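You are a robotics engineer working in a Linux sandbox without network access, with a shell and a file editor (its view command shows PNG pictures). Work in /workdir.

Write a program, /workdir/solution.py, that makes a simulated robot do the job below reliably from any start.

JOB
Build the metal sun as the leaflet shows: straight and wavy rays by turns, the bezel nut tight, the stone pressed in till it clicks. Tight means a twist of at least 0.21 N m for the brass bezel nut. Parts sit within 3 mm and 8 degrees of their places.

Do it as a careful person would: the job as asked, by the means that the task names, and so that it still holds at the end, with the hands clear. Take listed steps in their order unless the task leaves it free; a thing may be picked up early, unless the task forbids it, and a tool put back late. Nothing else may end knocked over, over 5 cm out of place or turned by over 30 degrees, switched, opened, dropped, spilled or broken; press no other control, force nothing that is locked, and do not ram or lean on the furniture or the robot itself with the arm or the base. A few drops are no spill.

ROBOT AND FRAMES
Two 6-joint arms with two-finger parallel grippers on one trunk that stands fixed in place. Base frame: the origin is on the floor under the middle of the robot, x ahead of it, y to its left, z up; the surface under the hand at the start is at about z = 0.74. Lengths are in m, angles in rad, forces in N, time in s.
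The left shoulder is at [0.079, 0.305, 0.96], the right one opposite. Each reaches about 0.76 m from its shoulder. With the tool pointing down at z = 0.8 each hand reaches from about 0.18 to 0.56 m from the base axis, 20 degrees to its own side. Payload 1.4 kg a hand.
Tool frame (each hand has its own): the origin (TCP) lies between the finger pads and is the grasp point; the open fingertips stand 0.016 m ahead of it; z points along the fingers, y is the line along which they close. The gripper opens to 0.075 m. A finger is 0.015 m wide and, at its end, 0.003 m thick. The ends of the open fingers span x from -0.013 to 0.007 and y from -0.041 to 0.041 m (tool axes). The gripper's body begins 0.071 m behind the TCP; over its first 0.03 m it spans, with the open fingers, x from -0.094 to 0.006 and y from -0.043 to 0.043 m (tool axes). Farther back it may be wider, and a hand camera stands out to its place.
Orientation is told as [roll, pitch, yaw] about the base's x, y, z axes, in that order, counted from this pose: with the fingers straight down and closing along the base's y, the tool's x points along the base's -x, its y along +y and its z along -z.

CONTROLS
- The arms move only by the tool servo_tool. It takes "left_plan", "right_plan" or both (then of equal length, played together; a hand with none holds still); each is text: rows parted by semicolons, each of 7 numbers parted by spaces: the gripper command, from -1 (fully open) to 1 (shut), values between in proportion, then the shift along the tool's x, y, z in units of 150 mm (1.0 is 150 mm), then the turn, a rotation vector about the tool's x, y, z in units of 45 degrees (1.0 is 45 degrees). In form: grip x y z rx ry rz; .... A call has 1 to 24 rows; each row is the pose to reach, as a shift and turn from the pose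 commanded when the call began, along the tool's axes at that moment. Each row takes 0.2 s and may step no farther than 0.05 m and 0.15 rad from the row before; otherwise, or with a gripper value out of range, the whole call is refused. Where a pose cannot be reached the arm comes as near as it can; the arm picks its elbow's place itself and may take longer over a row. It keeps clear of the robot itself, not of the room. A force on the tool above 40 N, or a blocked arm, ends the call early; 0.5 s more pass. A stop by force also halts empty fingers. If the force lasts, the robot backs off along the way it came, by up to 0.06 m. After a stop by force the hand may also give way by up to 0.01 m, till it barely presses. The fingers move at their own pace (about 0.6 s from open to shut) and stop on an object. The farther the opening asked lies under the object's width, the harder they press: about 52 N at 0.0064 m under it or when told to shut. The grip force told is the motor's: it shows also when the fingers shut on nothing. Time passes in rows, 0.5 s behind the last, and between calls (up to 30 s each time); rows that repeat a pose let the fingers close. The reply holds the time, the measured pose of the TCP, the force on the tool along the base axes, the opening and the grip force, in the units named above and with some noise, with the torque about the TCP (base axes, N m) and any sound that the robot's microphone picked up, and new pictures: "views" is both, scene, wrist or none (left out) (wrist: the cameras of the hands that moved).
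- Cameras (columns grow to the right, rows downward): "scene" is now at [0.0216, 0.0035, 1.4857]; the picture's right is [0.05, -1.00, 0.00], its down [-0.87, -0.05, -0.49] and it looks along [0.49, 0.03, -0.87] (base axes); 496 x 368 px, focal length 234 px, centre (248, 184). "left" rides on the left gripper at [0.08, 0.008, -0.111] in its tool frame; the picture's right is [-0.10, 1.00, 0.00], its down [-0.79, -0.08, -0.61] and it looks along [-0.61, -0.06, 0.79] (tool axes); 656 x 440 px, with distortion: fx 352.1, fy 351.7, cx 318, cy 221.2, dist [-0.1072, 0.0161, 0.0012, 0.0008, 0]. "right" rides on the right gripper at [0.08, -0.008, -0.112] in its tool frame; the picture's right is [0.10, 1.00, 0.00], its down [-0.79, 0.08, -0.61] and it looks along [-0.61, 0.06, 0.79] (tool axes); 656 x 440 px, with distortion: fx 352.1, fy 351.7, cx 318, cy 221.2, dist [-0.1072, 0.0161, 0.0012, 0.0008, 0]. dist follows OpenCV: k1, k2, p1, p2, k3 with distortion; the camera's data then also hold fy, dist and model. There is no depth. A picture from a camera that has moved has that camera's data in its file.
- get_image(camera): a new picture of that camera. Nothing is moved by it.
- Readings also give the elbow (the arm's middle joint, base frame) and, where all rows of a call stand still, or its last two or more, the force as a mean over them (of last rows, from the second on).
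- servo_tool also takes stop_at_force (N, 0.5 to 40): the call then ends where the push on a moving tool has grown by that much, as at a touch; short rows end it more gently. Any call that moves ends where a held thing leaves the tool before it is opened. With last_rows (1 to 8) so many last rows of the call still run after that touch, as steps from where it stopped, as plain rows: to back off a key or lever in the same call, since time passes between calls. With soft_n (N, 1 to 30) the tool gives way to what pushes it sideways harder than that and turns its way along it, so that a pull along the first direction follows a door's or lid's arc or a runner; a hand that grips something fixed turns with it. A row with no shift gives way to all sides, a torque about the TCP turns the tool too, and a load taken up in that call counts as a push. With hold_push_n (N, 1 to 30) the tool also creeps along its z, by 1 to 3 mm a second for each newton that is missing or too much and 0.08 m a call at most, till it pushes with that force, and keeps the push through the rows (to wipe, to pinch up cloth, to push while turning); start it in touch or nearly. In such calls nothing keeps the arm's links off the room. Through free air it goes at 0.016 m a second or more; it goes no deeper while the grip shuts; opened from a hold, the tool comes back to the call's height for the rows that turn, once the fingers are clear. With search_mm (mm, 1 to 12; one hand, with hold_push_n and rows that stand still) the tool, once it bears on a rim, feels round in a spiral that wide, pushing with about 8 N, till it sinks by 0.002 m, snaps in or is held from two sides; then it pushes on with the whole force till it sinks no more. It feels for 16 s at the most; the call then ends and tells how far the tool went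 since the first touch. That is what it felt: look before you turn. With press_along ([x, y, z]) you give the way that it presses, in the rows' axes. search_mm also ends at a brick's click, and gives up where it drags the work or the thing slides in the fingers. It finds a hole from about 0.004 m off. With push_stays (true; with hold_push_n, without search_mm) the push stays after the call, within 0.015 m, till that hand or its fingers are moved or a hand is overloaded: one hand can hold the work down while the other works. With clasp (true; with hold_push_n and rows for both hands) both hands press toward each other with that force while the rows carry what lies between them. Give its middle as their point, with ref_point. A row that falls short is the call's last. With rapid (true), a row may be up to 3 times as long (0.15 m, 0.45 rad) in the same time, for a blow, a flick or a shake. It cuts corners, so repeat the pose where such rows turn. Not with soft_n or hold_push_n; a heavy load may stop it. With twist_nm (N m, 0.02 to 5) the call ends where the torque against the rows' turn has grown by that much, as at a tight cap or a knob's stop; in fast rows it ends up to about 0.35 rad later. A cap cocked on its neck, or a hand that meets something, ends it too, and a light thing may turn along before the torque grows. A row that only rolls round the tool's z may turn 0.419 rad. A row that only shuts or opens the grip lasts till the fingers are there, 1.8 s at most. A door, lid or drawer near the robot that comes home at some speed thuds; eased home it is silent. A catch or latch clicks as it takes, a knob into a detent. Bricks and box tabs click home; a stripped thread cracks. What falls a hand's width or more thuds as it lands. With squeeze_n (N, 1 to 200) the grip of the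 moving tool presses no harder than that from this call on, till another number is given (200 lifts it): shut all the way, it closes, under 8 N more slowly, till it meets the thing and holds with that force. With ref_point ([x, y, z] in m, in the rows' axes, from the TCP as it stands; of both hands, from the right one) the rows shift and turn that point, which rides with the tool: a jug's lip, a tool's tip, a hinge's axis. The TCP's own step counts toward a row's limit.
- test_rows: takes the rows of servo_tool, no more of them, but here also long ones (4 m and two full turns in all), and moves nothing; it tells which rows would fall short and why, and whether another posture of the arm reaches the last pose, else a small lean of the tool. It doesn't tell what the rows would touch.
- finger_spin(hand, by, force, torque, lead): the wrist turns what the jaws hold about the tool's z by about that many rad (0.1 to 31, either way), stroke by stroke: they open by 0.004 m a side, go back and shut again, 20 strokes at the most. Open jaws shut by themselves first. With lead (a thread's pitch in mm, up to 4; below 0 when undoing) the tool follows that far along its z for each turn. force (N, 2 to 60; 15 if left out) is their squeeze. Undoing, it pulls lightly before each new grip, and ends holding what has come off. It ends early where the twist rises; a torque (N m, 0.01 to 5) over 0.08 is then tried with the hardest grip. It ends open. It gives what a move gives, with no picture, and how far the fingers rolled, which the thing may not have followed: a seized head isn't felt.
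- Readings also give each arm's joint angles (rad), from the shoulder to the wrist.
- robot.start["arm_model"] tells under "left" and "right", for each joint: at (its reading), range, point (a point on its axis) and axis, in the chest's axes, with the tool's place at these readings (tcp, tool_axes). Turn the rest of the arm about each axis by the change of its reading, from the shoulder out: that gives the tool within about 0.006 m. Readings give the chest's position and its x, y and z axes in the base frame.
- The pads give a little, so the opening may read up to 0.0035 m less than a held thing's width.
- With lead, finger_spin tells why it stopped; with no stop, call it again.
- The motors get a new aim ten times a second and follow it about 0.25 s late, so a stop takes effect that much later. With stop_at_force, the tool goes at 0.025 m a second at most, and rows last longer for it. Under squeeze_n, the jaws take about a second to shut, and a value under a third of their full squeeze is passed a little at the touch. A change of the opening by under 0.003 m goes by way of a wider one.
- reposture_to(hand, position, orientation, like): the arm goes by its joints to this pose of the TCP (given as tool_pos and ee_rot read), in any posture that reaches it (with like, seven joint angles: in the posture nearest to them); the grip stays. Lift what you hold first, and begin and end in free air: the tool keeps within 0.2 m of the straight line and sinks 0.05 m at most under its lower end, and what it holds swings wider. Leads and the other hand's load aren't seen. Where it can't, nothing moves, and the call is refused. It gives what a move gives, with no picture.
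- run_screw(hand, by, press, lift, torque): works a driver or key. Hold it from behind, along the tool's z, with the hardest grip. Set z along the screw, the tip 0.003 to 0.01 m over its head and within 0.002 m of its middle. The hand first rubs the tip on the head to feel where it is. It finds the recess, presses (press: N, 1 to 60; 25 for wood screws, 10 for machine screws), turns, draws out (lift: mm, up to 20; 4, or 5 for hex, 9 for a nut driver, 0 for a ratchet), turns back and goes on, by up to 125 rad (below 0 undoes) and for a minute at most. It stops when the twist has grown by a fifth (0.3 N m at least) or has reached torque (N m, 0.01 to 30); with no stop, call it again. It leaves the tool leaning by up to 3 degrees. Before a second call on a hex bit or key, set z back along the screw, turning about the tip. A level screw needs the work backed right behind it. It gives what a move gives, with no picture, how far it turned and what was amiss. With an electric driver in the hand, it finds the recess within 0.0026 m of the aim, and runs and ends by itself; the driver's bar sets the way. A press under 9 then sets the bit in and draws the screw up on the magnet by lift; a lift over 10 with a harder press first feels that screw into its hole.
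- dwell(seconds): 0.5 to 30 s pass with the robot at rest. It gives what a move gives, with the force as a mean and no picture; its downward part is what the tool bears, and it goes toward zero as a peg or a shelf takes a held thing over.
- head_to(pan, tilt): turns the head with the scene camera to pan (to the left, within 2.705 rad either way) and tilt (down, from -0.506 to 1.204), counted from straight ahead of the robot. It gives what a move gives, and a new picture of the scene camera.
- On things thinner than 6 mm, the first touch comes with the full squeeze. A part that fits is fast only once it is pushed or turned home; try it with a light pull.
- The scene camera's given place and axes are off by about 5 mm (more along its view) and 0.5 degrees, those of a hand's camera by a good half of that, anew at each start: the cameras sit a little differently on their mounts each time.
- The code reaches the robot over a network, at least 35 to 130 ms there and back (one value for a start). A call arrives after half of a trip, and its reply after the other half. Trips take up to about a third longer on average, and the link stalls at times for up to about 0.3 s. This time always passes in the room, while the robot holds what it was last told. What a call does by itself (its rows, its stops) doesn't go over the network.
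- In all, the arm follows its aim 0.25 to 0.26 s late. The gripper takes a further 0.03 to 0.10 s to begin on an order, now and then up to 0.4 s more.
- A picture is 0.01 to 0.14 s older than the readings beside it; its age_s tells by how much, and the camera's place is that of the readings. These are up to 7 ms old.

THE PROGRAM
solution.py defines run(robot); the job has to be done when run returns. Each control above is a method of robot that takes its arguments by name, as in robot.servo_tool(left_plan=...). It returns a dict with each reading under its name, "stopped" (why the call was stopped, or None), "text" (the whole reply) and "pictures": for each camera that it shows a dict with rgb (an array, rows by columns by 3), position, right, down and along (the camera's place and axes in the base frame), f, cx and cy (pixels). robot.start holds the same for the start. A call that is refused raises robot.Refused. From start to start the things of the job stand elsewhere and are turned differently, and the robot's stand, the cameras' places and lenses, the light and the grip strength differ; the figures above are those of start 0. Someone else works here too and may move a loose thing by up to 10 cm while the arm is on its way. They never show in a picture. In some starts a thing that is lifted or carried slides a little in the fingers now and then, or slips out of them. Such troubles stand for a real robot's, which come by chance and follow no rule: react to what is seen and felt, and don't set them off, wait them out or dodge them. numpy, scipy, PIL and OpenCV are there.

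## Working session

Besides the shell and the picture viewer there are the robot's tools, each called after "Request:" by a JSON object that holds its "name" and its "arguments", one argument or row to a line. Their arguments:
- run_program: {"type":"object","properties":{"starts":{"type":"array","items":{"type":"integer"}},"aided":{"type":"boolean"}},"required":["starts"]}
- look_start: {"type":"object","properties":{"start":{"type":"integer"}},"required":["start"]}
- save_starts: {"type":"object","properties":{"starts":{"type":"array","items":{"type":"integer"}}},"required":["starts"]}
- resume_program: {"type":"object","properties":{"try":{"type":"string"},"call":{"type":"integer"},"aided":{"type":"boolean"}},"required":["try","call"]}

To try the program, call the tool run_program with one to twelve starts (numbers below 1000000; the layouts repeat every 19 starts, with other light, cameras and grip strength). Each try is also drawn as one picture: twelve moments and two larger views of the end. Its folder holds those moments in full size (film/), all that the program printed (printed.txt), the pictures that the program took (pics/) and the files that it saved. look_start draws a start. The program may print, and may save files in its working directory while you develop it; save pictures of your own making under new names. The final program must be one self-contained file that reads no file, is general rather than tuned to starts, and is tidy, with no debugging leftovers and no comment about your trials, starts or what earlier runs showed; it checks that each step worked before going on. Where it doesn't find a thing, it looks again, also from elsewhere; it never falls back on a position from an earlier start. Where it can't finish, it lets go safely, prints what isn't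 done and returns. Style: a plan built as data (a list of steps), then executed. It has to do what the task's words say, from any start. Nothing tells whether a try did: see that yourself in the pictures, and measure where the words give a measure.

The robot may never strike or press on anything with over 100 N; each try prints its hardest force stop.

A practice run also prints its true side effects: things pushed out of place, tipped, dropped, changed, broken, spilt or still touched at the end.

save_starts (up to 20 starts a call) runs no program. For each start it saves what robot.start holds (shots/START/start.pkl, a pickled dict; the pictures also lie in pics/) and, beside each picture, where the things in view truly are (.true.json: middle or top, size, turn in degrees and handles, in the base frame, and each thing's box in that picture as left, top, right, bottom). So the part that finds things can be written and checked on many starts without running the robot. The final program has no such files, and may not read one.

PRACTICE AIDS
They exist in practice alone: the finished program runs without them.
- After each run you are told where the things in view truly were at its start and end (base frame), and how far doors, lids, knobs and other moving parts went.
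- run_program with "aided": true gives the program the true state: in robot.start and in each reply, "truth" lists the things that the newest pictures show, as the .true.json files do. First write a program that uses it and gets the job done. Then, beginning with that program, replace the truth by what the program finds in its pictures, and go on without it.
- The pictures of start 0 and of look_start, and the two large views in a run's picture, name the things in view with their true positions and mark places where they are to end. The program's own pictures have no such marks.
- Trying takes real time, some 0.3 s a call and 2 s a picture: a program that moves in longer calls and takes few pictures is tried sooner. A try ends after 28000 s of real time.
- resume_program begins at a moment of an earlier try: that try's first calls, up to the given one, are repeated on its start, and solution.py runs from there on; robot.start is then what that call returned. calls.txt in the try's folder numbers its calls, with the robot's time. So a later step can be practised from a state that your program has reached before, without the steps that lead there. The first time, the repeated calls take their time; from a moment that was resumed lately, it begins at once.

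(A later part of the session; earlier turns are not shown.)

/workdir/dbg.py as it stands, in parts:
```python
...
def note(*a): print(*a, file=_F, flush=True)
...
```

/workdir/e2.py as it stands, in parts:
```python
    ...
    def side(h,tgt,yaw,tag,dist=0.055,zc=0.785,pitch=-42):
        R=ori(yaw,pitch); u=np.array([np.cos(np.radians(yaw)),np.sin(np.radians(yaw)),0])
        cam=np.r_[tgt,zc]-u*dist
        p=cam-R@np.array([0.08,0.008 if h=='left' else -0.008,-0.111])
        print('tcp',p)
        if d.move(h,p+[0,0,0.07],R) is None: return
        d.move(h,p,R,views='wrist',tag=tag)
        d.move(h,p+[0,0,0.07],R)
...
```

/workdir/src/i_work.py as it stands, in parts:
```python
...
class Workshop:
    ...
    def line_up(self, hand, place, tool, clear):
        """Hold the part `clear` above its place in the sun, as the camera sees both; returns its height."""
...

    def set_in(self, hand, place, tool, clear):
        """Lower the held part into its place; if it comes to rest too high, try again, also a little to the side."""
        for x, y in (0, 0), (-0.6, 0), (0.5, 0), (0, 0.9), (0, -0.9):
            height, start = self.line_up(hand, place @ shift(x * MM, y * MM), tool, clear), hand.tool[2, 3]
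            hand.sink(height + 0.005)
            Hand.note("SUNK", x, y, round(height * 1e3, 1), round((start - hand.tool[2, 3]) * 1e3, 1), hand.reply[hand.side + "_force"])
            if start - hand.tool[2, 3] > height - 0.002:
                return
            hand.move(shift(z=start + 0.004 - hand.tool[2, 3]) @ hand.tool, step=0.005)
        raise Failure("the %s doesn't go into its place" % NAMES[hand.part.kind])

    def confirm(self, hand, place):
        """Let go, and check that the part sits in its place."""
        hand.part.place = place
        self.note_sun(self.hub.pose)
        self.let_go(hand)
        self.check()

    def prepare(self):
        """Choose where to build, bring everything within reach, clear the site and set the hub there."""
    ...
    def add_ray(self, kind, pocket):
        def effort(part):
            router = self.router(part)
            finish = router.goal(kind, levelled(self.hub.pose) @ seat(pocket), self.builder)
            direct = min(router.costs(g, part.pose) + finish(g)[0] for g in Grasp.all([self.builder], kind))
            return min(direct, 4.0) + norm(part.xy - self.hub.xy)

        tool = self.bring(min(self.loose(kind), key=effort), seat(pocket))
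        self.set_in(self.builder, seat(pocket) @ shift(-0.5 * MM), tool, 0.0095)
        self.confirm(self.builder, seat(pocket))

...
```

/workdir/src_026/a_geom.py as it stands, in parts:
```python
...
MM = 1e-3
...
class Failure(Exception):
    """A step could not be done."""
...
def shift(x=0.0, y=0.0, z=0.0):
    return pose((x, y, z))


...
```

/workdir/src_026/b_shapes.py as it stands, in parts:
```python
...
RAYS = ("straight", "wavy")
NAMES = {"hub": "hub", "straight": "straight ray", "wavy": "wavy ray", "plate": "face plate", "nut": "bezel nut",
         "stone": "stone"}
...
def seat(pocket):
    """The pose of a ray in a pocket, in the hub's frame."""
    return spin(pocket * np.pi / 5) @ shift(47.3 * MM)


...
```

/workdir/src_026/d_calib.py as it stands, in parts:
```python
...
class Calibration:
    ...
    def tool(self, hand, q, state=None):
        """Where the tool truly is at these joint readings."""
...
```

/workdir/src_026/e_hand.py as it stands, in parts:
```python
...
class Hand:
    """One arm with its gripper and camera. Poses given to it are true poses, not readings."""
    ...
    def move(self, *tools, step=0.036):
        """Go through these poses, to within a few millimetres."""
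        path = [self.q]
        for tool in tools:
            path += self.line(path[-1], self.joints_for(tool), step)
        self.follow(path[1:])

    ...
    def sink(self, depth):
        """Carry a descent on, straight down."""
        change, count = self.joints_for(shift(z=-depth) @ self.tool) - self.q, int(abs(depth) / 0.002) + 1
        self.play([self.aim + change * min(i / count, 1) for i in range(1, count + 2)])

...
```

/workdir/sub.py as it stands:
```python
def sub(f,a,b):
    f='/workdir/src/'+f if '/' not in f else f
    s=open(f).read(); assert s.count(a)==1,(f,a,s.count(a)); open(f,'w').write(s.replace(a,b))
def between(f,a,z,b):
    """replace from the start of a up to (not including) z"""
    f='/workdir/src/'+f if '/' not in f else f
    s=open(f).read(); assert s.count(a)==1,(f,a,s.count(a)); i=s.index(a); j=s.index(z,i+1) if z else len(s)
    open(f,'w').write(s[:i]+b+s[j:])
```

```bash
cd /workdir && cat src/f_see.py src/g_table.py
```

```text
# ---------------------------------------------------------------- measuring parts

WIDE, FINE = (10, 8, 6, 6, 4, 4, 3, 2, 1.5, 1.2), (3, 2, 1.5, 1.2)
LIES = {"hub": (30, (0, 15, 30)), "plate": (30, (0, 15, 30)),     # how a part may lie: steps of turn, and tilts
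        "nut": (20, range(0, 181, 30)), "stone": (20, range(0, 181, 30)),
        "straight": (5, (0, 90, 165, -165, -90)), "wavy": (5, (0, 90, 170, -170, -90))}


def spread_of(kind, across, up, tilt, turn):
    return [across, across, up, tilt, tilt, turn if kind in RAYS + ("hub",) else 1e-4]


def attitudes(step, tilts=(0,)):
    """Turns about a part's x axis by each tilt, and then about the upright in steps (degrees)."""
    return [spin(yaw * DEG) @ pose(turn=(tilt * DEG, 0, 0)) for tilt in tilts for yaw in range(0, 360, step)]


def locate(picture, part, xy, radius, taken=()):
    """The fit of a part that lies upright near xy but not at one of the taken places, or None."""
    kind, found = part.kind, []
    for height in None, 0.0, -0.008, 0.008, -0.018, 0.018, -0.028, 0.028:
        if height is None:
            guesses = [] if part.pose is None else [levelled(part.pose)]
        else:
            turns = attitudes(5 if kind in RAYS else 360)
            guesses = picture.search(kind, part.shape, turns, xy, radius + abs(height), height)
        if kind == "hub":
            guesses = [guess @ spin(yaw * DEG) for guess in guesses[:1] for yaw in range(0, 36, 9)]
        for guess, reaches in itertools.product(guesses[:4], (WIDE, WIDE[4:])):
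            fit = picture.fit(part.shape, inv(picture.camera) @ guess, spread_of(kind, 0.005, 0.01, 0.05, 0.1), reaches)
            seen = Part(kind, picture.camera @ fit.pose)
            grounded = picture.slid_to(shift(*seen.xy, seen.pose[2, 3]), TABLE_Z)[:2, 3]
            vacant = all(min(norm(seen.xy - other), norm(grounded - other)) > 0.016 for other in taken)
            if fit.score > 50 and fit.share > 0.7 and vacant:
                found.append((fit.share - 2 * norm(seen.xy - xy), len(found), fit))
        if found and max(found)[2].share > (0.9 if height is None else 0.82):
            break
    return max(found)[2] if found else None


def measure(hand, picture, part, xy, radius, taken=()):
    """Find a part in a hand's picture, learn from it, and note its pose as that hand sees it from here."""
    fit = locate(picture, part, xy, radius, taken)
    if fit is None:
        return False
    if fit.share > 0.78:
        hand.calibration.learn(hand, part, fit)
    picture.camera = hand.tool @ hand.mount
    seen, spread = levelled(picture.camera @ fit.pose), spread_of(part.kind, 0.005, 0.002, 0.006, 0.1)
    fit = max((picture.fit(part.shape, inv(picture.camera) @ guess, spread, FINE)
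               for guess in (seen, picture.slid_to(seen, TABLE_Z))), key=lambda f: f.score)
    if abs((picture.camera @ fit.pose)[2, 3] - TABLE_Z) > 0.007:
        Hand.note("OFF THE TABLE", hand.side[0], part.kind, mmdeg(as_vector(picture.camera @ fit.pose)), round(fit.share, 2))
        return False
    part.pose = levelled(picture.camera @ fit.pose)
    Hand.note("measure", hand.side[0], part.kind, mmdeg(as_vector(picture.camera @ fit.pose)), round(fit.share, 2))
    return True


def measure_held(hand, picture):
    """Note how the part sits between the fingers, and leave it out of the picture from here on."""
    kind, shape, camera = hand.part.kind, hand.part.shape, inv(hand.mount)
    firm = picture.fit(shape, camera @ hand.gripped, spread_of(kind, 0.002, 0.0005, 0.005, 0.15), WIDE)
    spread, pivot = spread_of(kind, 0.004, 0.003, 0.06 if kind in RAYS else 0.015, 0.15), shift(0.02)
    guesses = [hand.gripped, hand.held]
    if firm.share < 0.8:
        guesses += [shift(x, 0, z) @ hand.held @ pivot @ spin(angle) @ inv(pivot) for x in (0, -0.006, 0.006)
                    for z in (0, 0.005) for angle in (np.arange(-3, 4) * 0.13 if kind in RAYS else [0])]
    slid = max((picture.fit(shape, camera @ guess, spread, WIDE) for guess in guesses), key=lambda f: f.score)
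    fit = slid if slid.score > (1 if kind == "stone" else 1.13) * firm.score else firm
    Hand.note("held", kind, mmdeg(as_vector(inv(hand.gripped) @ hand.mount @ fit.pose)), round(fit.share, 2), int(firm.score), int(slid.score))
    if fit.share < 0.45:
        raise Failure("the %s isn't seen between the fingers" % NAMES[kind])
    hand.held = hand.mount @ fit.pose
    picture.hide(shape, fit.pose)


def account_for(picture, parts):
    """Leave out of a picture those of these parts that show where they are thought to be."""
    fits = [(p.shape, picture.fit(p.shape, inv(picture.camera) @ p.pose, spread_of(p.kind, 0.003, 0.002, 0.01, 0.03), WIDE))
            for p in parts]
    for shape, fit in fits:
        if fit.share > 0.4:
            picture.explain(shape, fit.pose)


def find_astray(pictures, part, xy, radius, others):
    """(share of its edges found, pose) of a part that two pictures show near xy, lying any way up."""
    kind, shape, found = part.kind, part.shape, [(0, 0, 0, None)]
    step, tilts = (4, [0]) if part.built else LIES[kind]
    spread = np.array(spread_of(kind, 0.006, 0.006, 0.01 if part.built else 0.2, 0.15))
    discs = np.concatenate([[[*xy, TABLE_Z, 1]]] + [p.discs for p in others])
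    rises = np.arange(0, max(discs[norm(discs[:, :2] - xy) < radius + 0.05, 2].max() - TABLE_Z + 0.004, 0.01), 0.008)
    hints = [p.pose @ PLACES[kind] for p in others if p.kind == "hub" and kind in PLACES and norm(p.xy - xy) < radius]
    for first, second in itertools.permutations(pictures):
        for guess in first.search(kind, shape, attitudes(step, tilts), xy, radius, by_edges=True)[:8] + hints:
            starts = [first.slid_to(guess, guess[2, 3] + rise) @ spin(yaw * DEG)
                      for rise in rises for yaw in (range(0, 36, 9) if kind == "hub" else [0])]
            fit = max((first.fit(shape, inv(first.camera) @ start, spread, WIDE) for start in starts),
                      key=lambda f: f.merit)
            if fit.share < 0.3:
                continue
            cover = np.linalg.inv(0.2 * fit.weight + np.diag(spread ** -2)) + np.diag(np.square([0.0015] * 3 + [0.01] * 3))
            again = second.fit(shape, inv(second.camera) @ first.camera @ fit.pose, cover, WIDE[2:])
            where = second.camera @ again.pose
            corners = carry(where, shape.corners)
            if any(p.kind == kind and norm(carry(p.pose, shape.corners) - corners).max() < 0.012 for p in others):
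                continue
            beneath = discs[(norm(corners[:, None, :2] - discs[:, :2]) < discs[:, 3]).any(0), 2].max()
            unsupported = max(TABLE_Z - corners[:, 2].min(), corners[:, 2].min() - beneath, 0)
            belief = np.exp(-(unsupported / 0.014) ** 2)
            likelihood = belief * (1 - 0.05 * tilt_of(where) * (kind not in RAYS))
            found.append((likelihood * np.sqrt(fit.merit * again.merit), len(found),
                          belief * np.sqrt(fit.share * again.share), where))
    Hand.note("astray?", kind, " | ".join("%d %.2f %s %d" % (f[0], f[2], (f[3][:3, 3] * 1e3).round(), tilt_of(f[3]) / DEG) for f in sorted(found[1:], key=lambda f: -f[0])[:4]))
    return max(found)[2:]


# ---------------------------------------------------------------- the table as the head camera sees it

@dataclass(eq=False)
class Spot:
    points: np.ndarray
    kinds: list       # what it may be, the likeliest first

    @property
    def xy(self):
        return self.points.mean(0)

    @property
    def size(self):
        return norm(self.points - self.xy).max()


class TableView:
    """The table's near and right edges, what stands on it, and the coloured spots that may be parts."""
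    CELL = 3 * MM
    X, Y = np.arange(0.12, 0.88, CELL), np.arange(-0.75, 0.75, CELL)
    LOOKS = {"hub": (90, 0.3, 1), "plate": (88, 0.65, 1), "nut": (36, 0.3, 1),
             "straight": (41, 0.3, 3.3), "wavy": (41, 0.65, 2.6)}   # root of the area (mm), redness, slenderness

    def __init__(self, picture, offset):
        image = picture.from_above(on_table(-offset), self.X, self.Y)
        soft = cv2.GaussianBlur(image, (0, 0), 1)
        slope = np.hypot(*np.gradient(soft, axis=(0, 1))).max(2)
        plain = (slope < 3) & (soft.min(2) > 80) & (np.ptp(soft, axis=2) < 0.25 * soft.max(2))
        labels, _ = ndimage.label(ndimage.binary_opening(plain, iterations=2))
        table = labels == 1 + np.bincount(labels.ravel())[1:].argmax()
        rows, cols = table[table.sum(1) > 50], table[:, table.sum(0) > 50]
        self.near = self.X[int(np.percentile(rows.argmax(1), 20))] - 2 * self.CELL
        self.right = self.Y[int(np.percentile(cols.argmax(0), 20))] - 2 * self.CELL
        self.top = top = (self.X > self.near + 0.012) & (self.Y[:, None] > self.right + 0.012)

        behind = self.behind_leaflet(table)
        leaflet = behind > 0
        self.leeway = np.where(leaflet, -behind, ndimage.distance_transform_edt(~leaflet) * self.CELL)

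        weight = cv2.GaussianBlur(table.astype(np.float32), (0, 0), 12)[..., None] + 1e-6
        ratio = soft / (cv2.GaussianBlur(soft * table[..., None], (0, 0), 12) / weight + 1)
        stuff = top & ~table & (self.leeway > 0.01) & (np.abs(ratio - 1).max(2) > 0.12)
        labels, count = ndimage.label(ndimage.binary_fill_holes(ndimage.binary_closing(stuff)), np.ones((3, 3)))
        self.spots, clutter = [], leaflet
        blue = ratio[..., 2] - ratio[..., 0] > 0.1 * ratio.sum(2)
        for blob in (labels == i + 1 for i in range(count)):
            points = self.cells(blob)
            if len(points) >= 25:
                kinds = self.guess(points, *ratio[blob].mean(0))
                if kinds and points[:, 0].mean() < 0.8:
                    self.spots.append(Spot(points, kinds))
                    if "stone" not in kinds and (blob & blue).sum() > 15:
                        self.spots.append(Spot(self.cells(blob & blue), ["stone"]))
                else:
                    clutter = clutter | blob
        self.room = ndimage.distance_transform_edt(top & ~clutter) * self.CELL

    def cells(self, mask):
        return np.c_[self.X[mask.nonzero()[1]], self.Y[mask.nonzero()[0]]]

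    def shows(self, part):
        """Whether spots of the right colour lie where a part is thought to be; the table's rim can't be judged."""
        points = np.concatenate([np.ones((1, 2))] + [s.points for s in self.spots if part.kind in s.kinds])
        places = part.discs[:, :2]
        return ((cKDTree(points).query(places)[0] < 0.016) | ~self.at(self.top, places - 0.006)).mean() > 0.6

    def unexplained(self, parts):
        """The spots, or what is left of them, beside these parts."""
        spots = []
        for spot in self.spots:
            discs = np.concatenate([[[1, 1, 0, 0]]] + [p.discs for p in parts if p.kind in spot.kinds])
            left = (norm(spot.points[:, None] - discs[:, :2]) > discs[:, 3] + 0.012).all(1)
            if left.sum() > 15:
                spots.append(Spot(spot.points[left], spot.kinds))
        return spots

    def behind_leaflet(self, table):
        """How far each cell lies behind the leaflet's foot: the longest line where the table ends early."""
        front = self.X[::-1][table[:, ::-1].argmax(1)]
        rows = np.flatnonzero(table.any(1) & (front < 0.82) & (front > 0.5))
        most, behind = 40, np.tile(self.X - 0.85, (len(self.Y), 1))
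        for slant in np.arange(-0.5, 0.5, 0.02) if len(rows) else []:
            y, depth = self.Y[rows], front[rows] - slant * self.Y[rows]
            agree = (np.abs(depth - depth[:, None]) < 0.005) & (np.abs(y - y[:, None]) < 0.24)
            line = agree.sum(1).argmax()
            if agree[line].sum() > most:
                most, span = agree[line].sum(), y[agree[line]]
                beside = np.abs(self.Y - (span[0] + span[-1]) / 2) < 0.235
                behind = beside[:, None] * (self.X - depth[line] - slant * self.Y[:, None] - 2 * self.CELL)
        return behind

    def guess(self, points, red, green, blue):
        """The kinds of part that a blob of this shape and colour (against the table's) may be."""
        warmth = (red - blue) / (red + green + blue)
        if warmth < 0.015:
            return ["stone"] if warmth < -0.06 and green > 0.88 * blue and len(points) < 200 else []
        redness = (red - green) / (red - blue)
        short, long = np.linalg.eigvalsh(np.cov(points.T))
        extent, slender = np.sqrt(len(points)) * self.CELL / MM, np.sqrt(long / (short + 1e-9))
        unlike = {kind: (np.log(extent / a) / 0.2) ** 2 + ((redness - b) / 0.15) ** 2 + (np.log(slender / c) / 0.35) ** 2
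                  for kind, (a, b, c) in self.LOOKS.items()}
        return sorted(unlike, key=unlike.get)

    def at(self, chart, xy):
        """The values of a chart (`room`: to edges and clutter; `leeway`: to the leaflet) at places."""
        i, j = (np.clip(np.round((np.asarray(xy)[..., k] - axis[0]) / self.CELL).astype(int), 0, len(axis) - 1)
                for k, axis in enumerate((self.X, self.Y)))
        return chart[j, i]
```

```bash
cd /workdir && cat src/h_route.py
```

```text
# ---------------------------------------------------------------- grasps and routes

HAND_BODY = np.array([(0, 0, 16, 3), (88, 0, -112, 22)]      # balls in the tool frame: tips, camera, body
                     + [(x, y, -83, 12) for x in (-85, -3) for y in (-40, 40)]) * MM


def table_gap(tools):
    """How high the gripper's body and camera stay over the table."""
    return (carry(tools, HAND_BODY[1:, :3])[..., 2] - HAND_BODY[1:, 3]).min(-1) - TABLE_Z


def fingertips(width):
    """The fingertips' corners, when they are just clear of a thing this wide."""
    return np.array([(x, side * (width / 2 + 0.004), z) for side in (-1, 1) for x, z in ((0.003, 0.015), (-0.006, 0.012))])


@dataclass(eq=False)
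class Grasp:
    hand: Hand
    tool: np.ndarray    # in the part's frame
    width: float
    lean: float = 0.0
    penalty: float = 0.0

    def distrust(self, part):
        """How often a grasp like this one has failed on a part."""
        return sum((g.hand, g.lean, g.penalty) == (self.hand, self.lean, self.penalty) for g in part.fumbles)

    @staticmethod
    def all(hands, kind):
        """The ways to hold an upright part, each placed by the lowest corner of the fingertips.

        A ray is held with the camera on the side of its tab or, less gladly, of its tip.
        """
        corner = {"straight": [(8, 0, 0.3), (25, 0, 0.3)], "wavy": [(12.5, 2, 0.3), (30, 2, 0.3)],
                  "hub": [(-6, 0, 10.5)], "plate": [(-6, 0, 5.5)], "nut": [(-6, 0, 3)], "stone": [(-6, 0, 4.5)]}[kind]
        return [Grasp(hand, pose(np.multiply(xyz, MM)) @ spin(side * np.pi) @ shift(lean * 0.18 * MM)
                      @ pointing(0, lean * DEG) @ shift(-6 * MM, 0, -16 * MM), WIDTHS[kind], lean * DEG, 0.4 * side)
                for hand in hands for side, xyz in enumerate(corner) for lean in (0, 12, 24, 33, 40, 45)]

    @staticmethod
    def pinches(hands, part):
        """The ways to hold a part however it lies, with the fingers closing level."""
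        axis = part.pose[:3, 0 if part.kind in RAYS else 2]
        yaws = bearing(axis) + np.arange(0, 360, 180 if norm(axis[:2]) > 0.25 else 30) * DEG
        middles = {"straight": [(x, 0, 4) for x in (16, 6, 28)], "wavy": [(x, 1, 4) for x in (20, 6, 34)],
                   "hub": [(0, 0, 17)], "plate": [(0, 0, 10)]}.get(part.kind, [(0, 0, 7.5)])
        grasps = []
        for (rank, middle), yaw in itertools.product(enumerate(middles), yaws):
            frame = pose(carry(part.pose, np.multiply(middle, MM)), (0, 0, yaw))
            depth = min(0.0045, frame[2, 3] - TABLE_Z - 0.0003)
            x, y, z = carry(inv(frame) @ part.pose, part.shape.points).T
            y = y[(np.abs(x) < 0.006) & (z > 0.001 - depth)] if part.kind in RAYS + ("nut", "stone") else []
            width, centre = (np.ptp(y), (y.max() + y.min()) / 2) if len(y) else (WIDTHS[part.kind], 0)
            for lean in np.array([-38, -20, 0, 20, 33, 44]) * DEG:
                tool = frame @ shift(0.007 * lean, centre, 0.006 * np.sin(abs(lean)) - depth) @ pointing(0, lean)
                grasps += [Grasp(hand, inv(part.pose) @ tool @ shift(z=-0.016), width, lean, 0.3 * rank) for hand in hands]
        return grasps


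def landings(part, held, width):
    """The ways to stand a held part on the table, in the frame of its upright place, the best first.

    Best are those from which it sinks upright after a short fall; then come the least tilted.
    """
    corners, middle, found = part.shape.corners, part.shape.corners.mean(0), []
    for turn in [np.eye(4)] + [pose(turn=(side * DEG, 0, 0)) @ pointing(0, lean * DEG) @ held
                               for side in (0, -25, 25, -45, 45) for lean in range(-60, 66, 5)]:
        axis = np.array([turn[2, 1], -turn[2, 0], 0])
        turn = pose(turn=axis / (norm(axis) + 1e-12) * tilt_of(turn))
        foot = corners[carry(turn, corners)[:, 2].argmin()]
        where = shift(*foot[:2]) @ turn @ pose(-foot)
        where = shift(z=max(0.001 - carry(where @ inv(held), fingertips(width))[:, 2].min(), 0)) @ where
        if table_gap(shift(z=TABLE_Z) @ where @ inv(held)) > 0.009:
            plumb = (middle - where[2, :3] * middle[2] / max(where[2, 2], 1e-6))[:2]
            rights_itself = ((plumb > corners.min(0)[:2]) & (plumb < corners.max(0)[:2])).all()
            found.append((tilt_of(where) + (60 * carry(where, middle)[2] if rights_itself else 10), len(found), where))
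    return [where for _, _, where in sorted(found)]


def turns(kind, poses):
    """Poses, with a new last axis for the turns that make no difference to a part."""
    angles = [0] if kind in RAYS else np.arange(-180, 180, 18) * DEG
    return np.asarray(poses)[..., None, :, :] @ np.array([spin(a) for a in angles])


class Router:
    """Finds who takes a part how, and where it's put down on the way when one move won't do."""

    def __init__(self, hands, view, others):
        self.hands, self.view = hands, view
        self.discs = np.concatenate([np.zeros((0, 4))] + [p.discs for p in others])
        self.covered = np.full(view.room.shape, 0.1)    # how far each cell lies from the other parts
        for x, y, _, radius in self.discs:
            rows, cols = (slice(*axis.searchsorted([at - radius - 0.1, at + radius + 0.1]))
                          for axis, at in ((view.Y, y), (view.X, x)))
            window = self.covered[rows, cols]
            np.minimum(window, np.hypot(view.X[cols] - x, view.Y[rows, None] - y) - radius, out=window)

    def finger_gap(self, width, tools):
        """How far the fingers stay from other parts when they are just clear of the one they take."""
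        return self.view.at(self.covered, carry(tools, fingertips(width))).min(-1) - 0.003

    def room(self, hand, tools):
        """The room left to the joints' limits at these poses; none where the hand would touch something."""
        room = np.minimum(hand.room(tools), hand.room(shift(z=0.04) @ tools))
        body, radii = carry(tools, HAND_BODY[:, :3]), HAND_BODY[:, 3]
        leeway = self.view.at(self.view.leeway, body) + 0.35 * (body[..., 2] - TABLE_Z) - radii
        clear, low = (leeway > 0.006) & (body[..., 1] > self.view.right - 0.06), body[..., 1:, 2] - radii[1:]
        for x, y, top, radius in self.discs[self.discs[:, 2] > low.min(initial=1) - 0.004]:
            clear[..., 1:] &= (low > top + 0.004) | (norm(body[..., 1:, :2] - [x, y]) > radius + radii[1:] + 0.008)
        return np.where(clear.all(-1) & (table_gap(tools) > 0.002), room, 0)

    def costs(self, grasp, poses, crowded=False):
        """What it costs to hold a part at each pose; infinite where it can't be done."""
        tools = poses @ grasp.tool
        room, gap = self.room(grasp.hand, tools), 1 if crowded else self.finger_gap(grasp.width, tools)
        cost = (grasp.lean / 0.6) ** 2 + grasp.penalty + 0.6 * np.exp(-6 * room.clip(0)) + 2 * np.exp(-gap / 0.004)
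        return np.where((room > 0.05) & (gap > -0.004), cost, np.inf)

    def taking_cost(self, kind, poses, crowded=False):
        return np.min([self.costs(g, turns(kind, poses), crowded).min(-1) for g in Grasp.all(self.hands, kind)], axis=0)

    def best_pinch(self, part):
        """The grasp that best lifts a part out from among others and lets it be turned upright, or None."""
        options = []
        for grasp in Grasp.pinches(self.hands, part):
            cost = 0.3 * self.costs(grasp, part.pose, crowded=True) + 1.5 * grasp.distrust(part)
            if np.isfinite(cost):
                tips = carry(part.pose @ grasp.tool, fingertips(grasp.width))[:, None]
                clash = np.minimum(self.discs[:, 3] - norm(tips[..., :2] - self.discs[:, :2]), self.discs[:, 2] - tips[..., 2])
                tilt = min(map(tilt_of, landings(part, inv(grasp.tool), grasp.width)), default=np.pi)
                options.append((cost + grasp.penalty + 300 * max(clash.max() + 0.002, 0) + 4 * tilt, len(options), grasp))
        return min(options)[2] if options else None

    def best_rake(self, part):
        """(hand, the tool's poses at both ends) of a fingertip stroke that draws a part within reach."""
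        discs, strokes, ends, crowding = DISCS[part.kind][part.kind in ("hub", "plate"):], [], [], []
        for hand, swerve, x in itertools.product(self.hands, (-0.6, -0.3, 0, 0.3, 0.6),
                                                 (-0.006, 0.004, 0.012, 0.019, 0.03, 0.042) if part.kind in RAYS else [0]):
            touch = carry(part.pose, [x, 0, 0])[:2]
            outward = bearing(touch - hand.arm.base)
            away = heading(outward + swerve)
            along, across = ((carry(part.pose, discs[:, :3])[:, :2] - touch) @ np.transpose([away, [-away[1], away[0]]])).T
            depth = np.where(np.abs(across) < discs[:, 3] + 0.008, along + discs[:, 3], 0).max()
            lift = part.pose[2, 3] - TABLE_Z + {"hub": 0.012, "plate": 0.006}.get(part.kind, -0.001)
            tip = on_table(touch + (depth + 0.012) * away, height=lift)
            tools = np.array([tip @ pointing(outward, tilt * DEG) @ spin(roll * DEG) @ shift(-6 * MM, 0, -16 * MM)
                              for tilt in (10, 20, 30, 38, 45, 50, 55) for roll in (-60, 60)])
            tools = tools[self.room(hand, tools) > 0.05]
            moved, gap = part.pose, self.view.at(self.covered, tip[:2, 3]) - 0.004
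            for length in np.arange(1, 11) * 0.01 if len(tools) else []:
                moved = pushed(part.kind, moved, x, -0.01 * away)
                points = carry(moved, DISCS[part.kind][:, :3])
                gap = min(gap, (self.view.at(self.covered, points) - DISCS[part.kind][:, 3]).min())
                strokes.append((hand, tools[0], shift(*(-(length + 0.018) * away)) @ tools[0]))
                ends.append([moved, shift(*(0.012 * away)) @ moved])
                crowding.append(np.exp(-gap / 0.008) + 4 * length + swerve ** 2 + 20 * max(depth - 0.012, 0)
                                + 30 * max(norm(carry(moved, [0.02, 0, 0])[:2] - hand.arm.base) - 0.55, 0))
        if not strokes:
            raise Failure("the %s lies out of reach" % NAMES[part.kind])
        return strokes[np.argmin(np.minimum(self.taking_cost(part.kind, np.array(ends)), 4).mean(1) + crowding)]

    def carrying_way(self, hand, tool):
        """The joints' path for a held part: round other parts where it can be, else just above them."""
        discs, options = DISCS[hand.part.kind], []
        depth = (carry(tool, [0, 0, 0.016]) - (tool @ hand.held)[:3, 3])[2]
        for bow in 0, 0.05, -0.05, 0.1, -0.1, 0.15, -0.15, 0.2, -0.2:
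            path = hand.way_to(tool, 0.015 + depth, bow)
            tools = np.array([hand.calibration.tool(hand, q) for q in path])
            points, steps = carry(tools @ hand.held, discs[:, :3])[..., :2], norm(np.diff(tools[:, :3, 3], axis=0))
            gaps = (norm(points[..., None, :] - self.discs[:, :2]) - discs[:, 3:]).min(1) - self.discs[:, 3]
            height = self.discs[gaps.min(0) < 0.03, 2].max(initial=TABLE_Z + 0.004) + 0.011 - TABLE_Z
            dip = max(TABLE_Z + 0.012 - carry(tools @ hand.held, hand.part.shape.corners)[..., 2].min(), 0)
            unsafe = (self.room(hand, tools) <= 0).sum() + (self.view.at(self.view.room, points) < discs[:, 3] + 0.02).sum()
            cost = steps @ (1 + 6 * (gaps[1:] < 0).any(1)) + abs(bow) / 2 + unsafe
            options.append((cost, height + depth + dip, bow, dip))
        Hand.note("carry", np.round(min(options), 3))
        options = [o[:3] for o in options]
        return hand.way_to(tool, *min(options)[1:])

    def free_places(self, kind, site):
        """Poses where a part can be put down, outside the sun's site, and how cramped each is."""
        x, y = np.meshgrid(np.arange(self.view.near, 0.6, 0.02), np.arange(-0.56, 0.56, 0.02))
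        yaws = np.arange(0, 360, 20) * DEG if kind in RAYS else np.zeros(1)
        poses = many_on_table(x.reshape(-1, 1), y.reshape(-1, 1), yaws).reshape(-1, 4, 4)
        points, radii = carry(poses, DISCS[kind][:, :3])[..., :2], DISCS[kind][:, 3]
        gaps = np.minimum(self.view.at(self.covered, points), self.view.at(self.view.room, points))
        gap = (np.minimum(gaps, norm(points - site) - SUN_RADIUS - 0.005) - radii).min(-1)
        return poses[gap > 0.012], np.exp(-gap[gap > 0.012] / 0.02)

    def next_move(self, part, finish, site, aside=False):
        """(cost, grasp, the part's pose as taken, its pose as put down, whether that is the goal).

        finish(grasp) gives the cost and pose of the goal; with aside the part only leaves the site.
        """
        grasps, here = Grasp.all(self.hands, part.kind), turns(part.kind, part.pose)
        taking = np.array([self.costs(g, here) + 0.5 * g.distrust(part) for g in grasps])
        ends = [finish(g) for g in grasps]
        holding = np.array([cost for cost, _ in ends])
        total = taking.min(1) + holding
        g = total.argmin()
        if not aside and total[g] < 1.6 or not np.isfinite(taking).any():
            return total[g], grasps[g], here[taking[g].argmin()], ends[g][1], True
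        places, cramped = self.free_places(part.kind, site)
        places = turns(part.kind, places)
        putting = np.array([self.costs(g, places) for g in grasps])
        least, onward = putting.min(2) + cramped, holding
        for _ in range(2):
            rest = (least + onward[:, None]).min(0) + 1.5 + norm(places[:, 0, :2, 3] - site)
            onward = np.minimum(holding, (least + rest).min(1, initial=np.inf))
        way = norm(places[:, 0, :2, 3] - part.pose[:2, 3])
        staged = taking.min(1)[:, None] + least + way + (np.minimum(rest, 8) if aside else rest)
        if not aside and total[g] <= staged.min(initial=np.inf) + 0.5 or not staged.size:
            return np.inf if aside else total[g], grasps[g], here[taking[g].argmin()], ends[g][1], True
        g, k = np.unravel_index(staged.argmin(), staged.shape)
        return staged[g, k], grasps[g], here[taking[g].argmin()], places[k, putting[g, k].argmin()], False

    def goal(self, kind, target, builder):
        """The finish for next_move: a part's place in the sun, held upright enough, be it a little askew."""
        most = {"hub": 45, "plate": 30, "nut": 1, "stone": 15}.get(kind, 26) * DEG
        poses = turns(kind, target)

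        def finish(grasp):
            if grasp.lean > most or kind != "hub" and grasp.hand is not builder:
                return np.inf, None
            costs = np.max([self.costs(grasp, poses @ spin(askew), crowded=True) for askew in (-0.13, 0.13)], axis=0)
            return costs.min(), poses[costs.argmin()]
        return finish

    def choose_site(self, hub, parts):
        """The hub's pose and the arm that reaches all round it, with few parts in the way."""
        x, y = np.meshgrid(np.arange(self.view.near + 0.1, 0.56, 0.01), np.arange(-0.4, 0.4, 0.01))
        sites = np.r_[[hub.xy], np.c_[x.ravel(), y.ravel()]]
        room = self.view.at(self.view.room, sites)
        base = np.where(room > 0.095, 40 * np.maximum(0.135 - room, 0), np.inf) + (np.arange(len(sites)) > 0)
        for part in parts:
            base = base + in_site(part, sites)
        options = []
        for hand in self.hands:
            hubs = many_on_table(*sites.T, bearing(sites - hand.arm.base))
            upright = hubs @ shift(0.015, 0, 0.035) @ pointing()
            seats = hubs[:, None] @ np.array([seat(k / 2) for k in range(20)])
            seating = np.min([self.costs(g, seats @ shift(0.01), crowded=True)
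                              for g in Grasp.all([hand], "wavy") if g.lean < 0.3], axis=0).sum(1) / 2
            handed = sum(min(self.costs(g, turns(p.kind, p.pose)).min() for g in Grasp.all([hand], p.kind)) > 1
                         for p in parts)
            middle = 8 * np.maximum(0.17 - SIDES[hand.side] * sites[:, 1], 0) * (sites[:, 0] > 0.42)
            cost = base + seating + handed + middle + np.where(hand.room(upright) > 0.05, 0, np.inf)
            options.append((cost.min(), hubs[cost.argmin()], hand))
        cost, site, hand = min(options, key=lambda option: option[0])
        if np.isinf(cost):
            raise Failure("there is no place within reach to build the sun")
        return site, hand


def pushed(kind, where, x, step):
    """A part's pose after the point x on its axis is dragged by a small step."""
    lever = where[:2, 0] * (x - 0.019) * (kind in RAYS)
    angle = (lever[0] * step[1] - lever[1] * step[0]) / (lever @ lever + 0.019 ** 2)
    return shift(*step) @ where @ shift(x) @ spin(angle) @ shift(-x)


def in_site(part, sites):
    """Whether a part lies where the sun will stand (for one site or many)."""
    discs = part.discs
    return (norm(np.asarray(sites)[..., None, :] - discs[:, :2]) - discs[:, 3]).min(-1) < SUN_RADIUS + 0.008
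```

```bash
cd /workdir && cat t36.py && cat sm.sh tr.sh && cat src/b_shapes.py | sed -n 100,204p
```

```text
from lib import *
import re,os,sys
rows=[]
for d in sum((sorted(glob.glob('runs/%s_start*'%r)) for r in sys.argv[1:]),[]):
    run=d[5:]
    try: L=light(run)
    except Exception as e: continue
    pic=None; aim=47.7 if run<'026' else 46.8
    for line in open(d+'/dbg.txt'):
        if line.startswith('# pic'): pic=int(line.split()[2])
        if line.startswith('take'): tk=line.split()
        if line.startswith('MISS'): miss=np.array(line[6:-2].split(),float)
        if line.startswith('held'): held=np.array(line[line.index('[')+1:line.index(']')].split(),float)
        if line.startswith('SUNK') and tk[2] in RAYS and pic<len(L)-1:
            w=line.split(); x,y,h,s=map(float,w[1:5]); T=L[pic][2]['truth']; side={'l':'left','r':'right'}[tk[1]]
            hub=[t for t in T if KIND.get(t['name'])=='hub']; ray=[t for t in T if KIND.get(t['name'])==tk[2] and t['centre'][2]>.749]
            if hub and ray:
                P=true_pose(ray[0]); m=inv(true_pose(hub[0]))@P; m=inv(seat(pocket_of(m)))@m
                a=next(l[2] for l in L[pic::-1] if 'left_tool_pos' in l[2]); b=L[pic+1][2]
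                drift=P[:3,:3].T@(np.array(b[side+'_tool_pos'])-a[side+'_tool_pos'])*1e3
                rows.append(dict(run=run,pic=pic,kind=tk[2],lean=int(tk[3]),B=float(tk[4])>0,x=x,y=y,left=h-s,h=h,trueh=(ray[0]['centre'][2]-.745)*1e3,r=m[0,3]*1e3+47.3,dy=carry(m,[-.007,0,0])[1]*1e3,thought=miss[0]+aim+x,held=held,drift=drift,F=b[side+'_force'][2]))
pickle.dump(rows,open('v/ins.pkl','wb'))
for B in 0,1:
    for k in RAYS:
        R=[r for r in rows if r['B']==B and r['kind']==k]; g=lambda n:np.array([r[n] for r in R]); ok=g('left')<3.2
        print('B' if B else 'A',k,len(R),'left hist',np.histogram(g('left'),[-9,-1,0,.5,1,1.5,2,2.5,3,3.5,4,5,6,20])[0])
        print('   true-thought r',np.percentile(g('r')-g('thought'),[5,25,50,75,95]).round(1),'h-trueh',np.percentile(g('h')-g('trueh'),[5,25,50,75,95]).round(1),'drift',np.percentile(g('drift')[ok,0],[5,50,95]).round(1),np.percentile(g('drift')[ok,1],[5,50,95]).round(1))
        print('   ',' '.join('%.1f:%d/%d/%d'%(lo,((g('r')>=lo)&(g('r')<lo+.5)&(g('left')>5.9)).sum(),((g('r')>=lo)&(g('r')<lo+.5)&~ok&(g('left')<=5.9)).sum(),((g('r')>=lo)&(g('r')<lo+.5)).sum()) for lo in np.arange(44.5,50.5,.5)))
#!/bin/sh
# sm.sh RUN: troubles of each start
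for d in runs/$1_start*; do echo "== $d: calls $(wc -l < $d/calls.txt), $(tail -1 $d/calls.txt | cut -d' ' -f2) s; retries $(grep '^SUNK' $d/dbg.txt | awk '$2!=0||$3!=0' | wc -l), off $(grep -c '^OFF' $d/dbg.txt), reach $(grep -c 'out of reach' $d/dbg.txt)"; cut -c1-150 $d/printed.txt; done
#!/bin/sh
# tr.sh RUN_S [before] [after]: context of each trouble
grep -v -E '^(descend|# [0-9]+ head_to|sits (straight|wavy).* (0\.[89][0-9]*|1\.0)$)' runs/$1/dbg.txt | awk '/^# pic/{p=$3;next} {printf "%s|%s\n",p,$0}' | grep -B${2:-4} -A${3:-6} TROUBLE | cut -c1-190
        ridge = np.interp(x, [3, 8, 22, length], [7.5, 10.5, 10.5, 8.3])
        rings.append([(x, y + half, 0), (x, y + half, 7.5), (x, y, ridge), (x, y - half, 7.5), (x, y - half, 0)])
    tab = [[(x, y, 2.4), (x, y, 7.6), (x, -y, 7.6), (x, -y, 2.4)] for x, y in ((-15.25, 6.6), (0, 4.7))]
    return loft(tab)[:-1] + loft(rings)


def finger_faces():
    """The finger on the +y side with the jaws shut, in the tool frame."""
    sections = (16, 6, -5.4, 0, 3.1), (-9.7, 5.5, -30.8, 1.4, 8.1), (-58, 3, -65.7, 2.3, 31.2)
    return loft([[(front, y0, z), (back, y0, z), (back, y1, z), (front, y1, z)]
                 for z, front, back, y0, y1 in sections])


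def jaws(opening):
    finger = [np.array(f) + [0, opening / 2 / MM, 0] for f in finger_faces()]
    return Shape(finger + [(f * [1, -1, 1])[::-1] for f in finger])


WAVE = [(0, 0), (3, 0), (8, 0), (12, 0.68), (16, 2.27), (19, 3.29), (22, 3.53), (25, 2.51), (29, -0.3),
        (33, -2.96), (36, -4.28), (39, -4.78), (42, -4.32), (46, -2.36), (51, 1.18), (55, 3.56), (58, 4.55),
        (61.6, 4.45)]
SHAPES = {
    "hub": Shape(hub_faces()),
    "straight": Shape(ray_faces([(0, 0), (3, 0), (8, 0), (22, 0), (71.7, 0)])),
    "wavy": Shape(ray_faces(WAVE)),
    "plate": Shape(turned([(45, 0), (45, 1.5), (21.1, 4), (21.1, 13), (4.2, 13), (4.2, 0)], 48)[:-1]),
    "nut": Shape(turned([(15.8, 0), (15.8, 10.5), (14.7, 10.5), (14.7, 15.4), (13.1, 15.0), (13.1, 12.1)])),
    "stone": Shape(turned([(13, 0), (12.7, 10.3), (10, 12.4), (6, 14.2), (0.5, 15)])),
}
RAYS = ("straight", "wavy")
NAMES = {"hub": "hub", "straight": "straight ray", "wavy": "wavy ray", "plate": "face plate", "nut": "bezel nut",
         "stone": "stone"}
WIDTHS = {"hub": 7.8 * MM, "straight": 18 * MM, "wavy": 20 * MM, "plate": 42.2 * MM, "nut": 31.6 * MM, "stone": 26 * MM}
WEIGHTS = {"hub": 3.0, "plate": 3.5, "straight": 0.8, "wavy": 0.8, "nut": 0.7, "stone": 0.3}    # N
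DISCS = {kind: np.array(discs) * MM for kind, discs in {    # what a part covers: x, y, height, radius
    "hub": [(0, 0, 8, 46), (0, 0, 29, 4)], "plate": [(0, 0, 4, 45), (0, 0, 13, 21)],
    "nut": [(0, 0, 16, 16)], "stone": [(0, 0, 15, 13)],
    "straight": [(-9, 0, 8, 8), (5, 0, 10, 10), (19, 0, 10, 10), (33, 0, 10, 8), (46, 0, 10, 7), (57, 0, 9, 6),
                 (67, 0, 9, 5)],
    "wavy": [(-9, 0, 8, 8), (5, 0, 10, 10), (19, 3, 10, 10), (33, -3, 10, 8), (45, -3, 10, 7), (56, 3, 9, 6)]}.items()}


# ---------------------------------------------------------------- the parts and their places in the sun

SUN_RADIUS = 0.12
PLACES = {"plate": shift(z=7.7 * MM), "nut": shift(z=20.7 * MM), "stone": shift(z=33 * MM)}
THREAD, PITCH = 7 * MM, 1.25 * MM    # how far the nut runs down the stud, in all and in one turn


@dataclass(eq=False)
class Part:
    kind: str
    pose: np.ndarray = None     # in the base frame; None while it isn't known
    place: np.ndarray = None    # in the hub's frame, once it's built in
    fittings: tuple = ()        # the parts that are to be built into this one
    astray: bool = False        # it lies askew, upside down or on other parts
    last: np.ndarray = None     # where it was when it went missing
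    fumbles: tuple = ()         # the grasps tried on it that haven't brought it any further

    @property
    def built(self):
        return [p for p in self.fittings if p.place is not None]

    def shape_without(self, part):
        """Its shape with what is built into it, save for one part."""
        members = [(p.shape, p.place) for p in self.built if p is not part]
        return Shape.joined([(SHAPES[self.kind], np.eye(4))] + members)

    @property
    def shape(self):
        return self.shape_without(None) if self.built else SHAPES[self.kind]

    @property
    def xy(self):
        """The middle of the part."""
        return carry(self.pose, [0.025 * (self.kind in RAYS), 0, 0])[:2]

    @property
    def discs(self):
        """What it covers: rows of x, y, top and radius."""
        discs = DISCS[self.kind]
        top, foot = (carry(self.pose, discs[:, :3] * [1, 1, z]) for z in (1, 0))
        rise = discs[:, 3] * np.sin(tilt_of(self.pose))
        return np.c_[(top + foot)[:, :2] / 2, np.maximum(top, foot)[:, 2] + rise, discs[:, 3]]


def seat(pocket):
    """The pose of a ray in a pocket, in the hub's frame."""
    return spin(pocket * np.pi / 5) @ shift(47.3 * MM)


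def pocket_of(place):
    return round(yaw_of(place) * 5 / np.pi) % 10


def proper_place(kind, place):
    return seat(pocket_of(place)) if kind in RAYS else PLACES[kind]


def sits_well(kind, place):
    """Whether a pose in the hub's frame is a place for this kind of part, be it not yet screwed or pressed home."""
    miss = inv(proper_place(kind, place)) @ place
    turn = norm(as_vector(miss)[3:]) if kind in RAYS else tilt_of(miss)
    rise = miss[2, 3] - {"nut": THREAD, "stone": 3.5 * MM}.get(kind, 0)
    return norm(miss[:2, 3]) < 2.6 * MM and rise < 2.2 * MM and turn < 6 * DEG
```

```bash
cd /workdir && sh sm.sh 026 | cut -c1-260
```

```text
== runs/026_start20: calls 1398, 3134.7 s; retries 0, off 0, reach 0
Trouble (put a straight ray into pocket 5): the straight ray has slipped out of the fingers.
Trouble (put a straight ray into pocket 5): the straight ray has slipped out of the fingers.
Trouble (put a straight ray into pocket 5): the fingers didn't close on the straight ray.
Trouble (put a straight ray into pocket 5): the straight ray has slipped out of the fingers.
Trouble (put a straight ray into pocket 5): the sun isn't where it was.
Trouble (put a straight ray into pocket 5): the straight ray has slipped out of the fingers.
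Trouble (put a straight ray into pocket 5): the fingers didn't close on the straight ray.
Trouble (put a straight ray into pocket 5): the fingers didn't close on the straight ray.
Trouble (put a straight ray into pocket 5): the sun isn't where it was.
Trouble (put a straight ray into pocket 5): the straight ray has slipped out of the fingers.
Trouble (put a straight ray into pocket 5): not seated: straight ray, straight ray.
Trouble (start the bezel nut on the stud): a pose is out of the right arm's reach.
Trouble (screw the bezel nut tight): a pose is out of the right arm's reach.
Trouble (screw the bezel nut tight): a pose is out of the right arm's reach.
Trouble (screw the bezel nut tight): a pose is out of the right arm's reach.
Trouble (screw the bezel nut tight): a pose is out of the right arm's reach.
Trouble (screw the bezel nut tight): a pose is out of the right arm's reach.
Trouble (screw the bezel nut tight): a pose is out of the right arm's reach.
Trouble (screw the bezel nut tight): a pose is out of the right arm's reach.
Trouble (screw the bezel nut tight): a pose is out of the right arm's reach.
Trouble (screw the bezel nut tight): a pose is out of the right arm's reach.
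Trouble (screw the bezel nut tight): a pose is out of the right arm's reach.
Trouble (screw the bezel nut tight): a pose is out of the right arm's reach.
Trouble (screw the bezel nut tight): a pose is out of the right arm's reach.
Trouble (screw the bezel nut tight): a pose is out of the right arm's reach.
Trouble (screw the bezel nut tight): a pose is out of the right arm's reach.
Not done: screw the bezel nut tight; set the stone on the bezel; press the stone in till it clicks; look the finished sun over.
== runs/026_start22: calls 806, 1726.0 s; retries 0, off 0, reach 0
The sun is built: the nut is tightened with 0.34 N m, and the stone has clicked.
== runs/026_start24: calls 1192, 2296.4 s; retries 13, off 0, reach 0
Trouble (put a straight ray into pocket 1): the straight ray has slipped out of the fingers.
Trouble (put a straight ray into pocket 3): the straight ray doesn't go into its place.
Trouble (put a straight ray into pocket 3): the straight ray doesn't go into its place.
Trouble (put a straight ray into pocket 3): the straight ray doesn't go into its place.
Trouble (start the bezel nut on the stud): the bezel nut has slipped out of the fingers.
The sun is built: the nut is tightened with 0.34 N m, and the stone has clicked.
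== runs/026_start27: calls 1074, 2447.9 s; retries 0, off 0, reach 0
Trouble (put a straight ray into pocket 5): the straight ray has slipped out of the fingers.
The sun is built: the nut is tightened with 0.34 N m, and the stone has clicked.
== runs/026_start28: calls 890, 1802.7 s; retries 2, off 0, reach 0
The sun is built: the nut is tightened with 0.37 N m, and the stone has clicked.
== runs/026_start29: calls 941, 1906.9 s; retries 5, off 0, reach 0
Trouble (put a straight ray into pocket 7): the straight ray doesn't go into its place.
The sun is built: the nut is tightened with 0.38 N m, and the stone has clicked.
== runs/026_start30: calls 773, 1574.8 s; retries 1, off 0, reach 0
The sun is built: the nut is tightened with 0.35 N m, and the stone has clicked.
== runs/026_start32: calls 947, 1937.3 s; retries 0, off 0, reach 0
Trouble (set the hub where it can be worked on): the hub has slipped out of the fingers.
Trouble (put a wavy ray into pocket 2): the wavy ray has slipped out of the fingers.
The sun is built: the nut is tightened with 0.36 N m, and the stone has clicked.
== runs/026_start33: calls 1207, 3148.3 s; retries 4, off 0, reach 0
Trouble (set the hub where it can be worked on): the hub has been moved.
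Trouble (put a straight ray into pocket 5): the straight ray has slipped out of the fingers.
Trouble (put a straight ray into pocket 7): the straight ray has slipped out of the fingers.
Trouble (put a straight ray into pocket 7): not found lying ready: straight ray.
Trouble (put a straight ray into pocket 7): not found lying ready: straight ray.
Trouble (put a straight ray into pocket 7): not found lying ready: straight ray.
Trouble (put a straight ray into pocket 7): not found lying ready: straight ray.
Trouble (put a straight ray into pocket 7): not found lying ready: straight ray.
Trouble (put a straight ray into pocket 7): not found lying ready: straight ray.
Trouble (put a straight ray into pocket 7): not found lying ready: straight ray.
Trouble (put a straight ray into pocket 7): not found lying ready: straight ray.
Trouble (put a straight ray into pocket 7): not found lying ready: straight ray.
Trouble (put a straight ray into pocket 7): not found lying ready: straight ray.
Trouble (put a straight ray into pocket 7): not found lying ready: straight ray.
Trouble (put a straight ray into pocket 7): not found lying ready: straight ray.
Trouble (put a straight ray into pocket 7): not found lying ready: straight ray.
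Not done: put a straight ray into pocket 7; put a straight ray into pocket 9; put a wavy ray into pocket 2; put a wavy ray into pocket 4; put a wavy r
== runs/026_start34: calls 1014, 2181.7 s; retries 0, off 0, reach 0
Trouble (put a straight ray into pocket 3): the straight ray has slipped out of the fingers.
Trouble (put a straight ray into pocket 7): the straight ray has slipped out of the fingers.
Trouble (put the face plate on): the face plate has slipped out of the fingers.
Trouble (start the bezel nut on the stud): the bezel nut has slipped out of the fingers.
The sun is built: the nut is tightened with 0.36 N m, and the stone has clicked.
== runs/026_start36: calls 1138, 2601.7 s; retries 3, off 0, reach 5
Trouble (set the hub where it can be worked on): the stone has been moved.
Trouble (put a straight ray into pocket 3): a place on the table can't be looked at.
Trouble (put a straight ray into pocket 3): a place on the table can't be looked at.
Trouble (put a straight ray into pocket 3): a place on the table can't be looked at.
Trouble (put a straight ray into pocket 3): a place on the table can't be looked at.
Trouble (put a straight ray into pocket 3): a place on the table can't be looked at.
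Trouble (put a straight ray into pocket 3): the stone has been moved.
Trouble (put a straight ray into pocket 5): the wavy ray lies out of reach.
Trouble (put a straight ray into pocket 5): the wavy ray lies out of reach.
Trouble (put a straight ray into pocket 5): the wavy ray lies out of reach.
Trouble (put a straight ray into pocket 5): the wavy ray lies out of reach.
Trouble (put a straight ray into pocket 5): the wavy ray lies out of reach.
Trouble (put a straight ray into pocket 9): the stone has been moved.
Trouble (put a straight ray into pocket 9): the stone has slipped out of the fingers.
Trouble (put a straight ray into pocket 9): the right arm was stopped in row 1 (right hand): the held thing left the tool; the commanded pose is now t
The sun is built: the nut is tightened with 0.34 N m, and the stone has clicked.
== runs/026_start37: calls 1015, 2102.8 s; retries 4, off 0, reach 4
Trouble (put a straight ray into pocket 9): the straight ray has slipped out of the fingers.
Trouble (put a straight ray into pocket 9): the straight ray doesn't go into its place.
Trouble (put a wavy ray into pocket 10): the wavy ray has slipped out of the fingers.
Trouble (start the bezel nut on the stud): the right arm was stopped in row 6 (right hand): the force on the tool passed its limit at 40 N (the readin
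Trouble (start the bezel nut on the stud): the bezel nut isn't where it should be.
Trouble (start the bezel nut on the stud): the fingers didn't close on the bezel nut.
The sun is built: the nut is tightened with 0.34 N m, and the stone has clicked.
```

```bash
cd /workdir && cat > /tmp/e1.py <<'EOF'
from sub import *
between('i_work.py','    def set_in(self','    def confirm(self','''    def set_in(self, hand, place, tool, clear):
        """Lower the held part into its place; if it comes to rest too high, try again a little to the side.

        A ray that stays up by the hub's whole height has its shoulder on the hub, else its tab on the pocket's rim.
        """
        outwards = 0.0
        for sideways in 0, 0, 0.9 * MM, -0.9 * MM, 0:
            height, start = self.line_up(hand, place @ shift(outwards, sideways), tool, clear), hand.tool[2, 3]
            hand.sink(height + 0.005)
            left = height - start + hand.tool[2, 3]
            Hand.note("SUNK", round(outwards * 1e3, 1), round(sideways * 1e3, 1), round(height * 1e3, 1), round((start - hand.tool[2, 3]) * 1e3, 1), hand.reply[hand.side + "_force"])
            if left < 0.003:
                return
            if hand.part.kind in RAYS:
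                outwards += 1.1 * MM if left > 0.0059 else -0.7 * MM
            hand.move(shift(z=start + 0.004 - hand.tool[2, 3]) @ hand.tool, step=0.005)
        raise Failure("the %s doesn't go into its place" % NAMES[hand.part.kind])

''')
sub('i_work.py','''        self.set_in(self.builder, seat(pocket) @ shift(-0.5 * MM), tool, 0.0095)
''','''        from_tip = self.builder.held[0, 0] > 0    # seen from its tip, a ray seems to lie farther out than from its tab
        self.set_in(self.builder, seat(pocket) @ shift((0.2 if from_tip else -0.5) * MM), tool, 0.0095)
''')
EOF
cat sub.py; cp /tmp/e1.py e1.py && ./py e1.py && grep -n "def confirm" src/i_work.py
```

```text
def sub(f,a,b):
    f='/workdir/src/'+f if '/' not in f else f
    s=open(f).read(); assert s.count(a)==1,(f,a,s.count(a)); open(f,'w').write(s.replace(a,b))
def between(f,a,z,b):
    """replace from the start of a up to (not including) z"""
    f='/workdir/src/'+f if '/' not in f else f
    s=open(f).read(); assert s.count(a)==1,(f,a,s.count(a)); i=s.index(a); j=s.index(z,i+1) if z else len(s)
    open(f,'w').write(s[:i]+b+s[j:])
412:    def confirm(self, hand, place):
```

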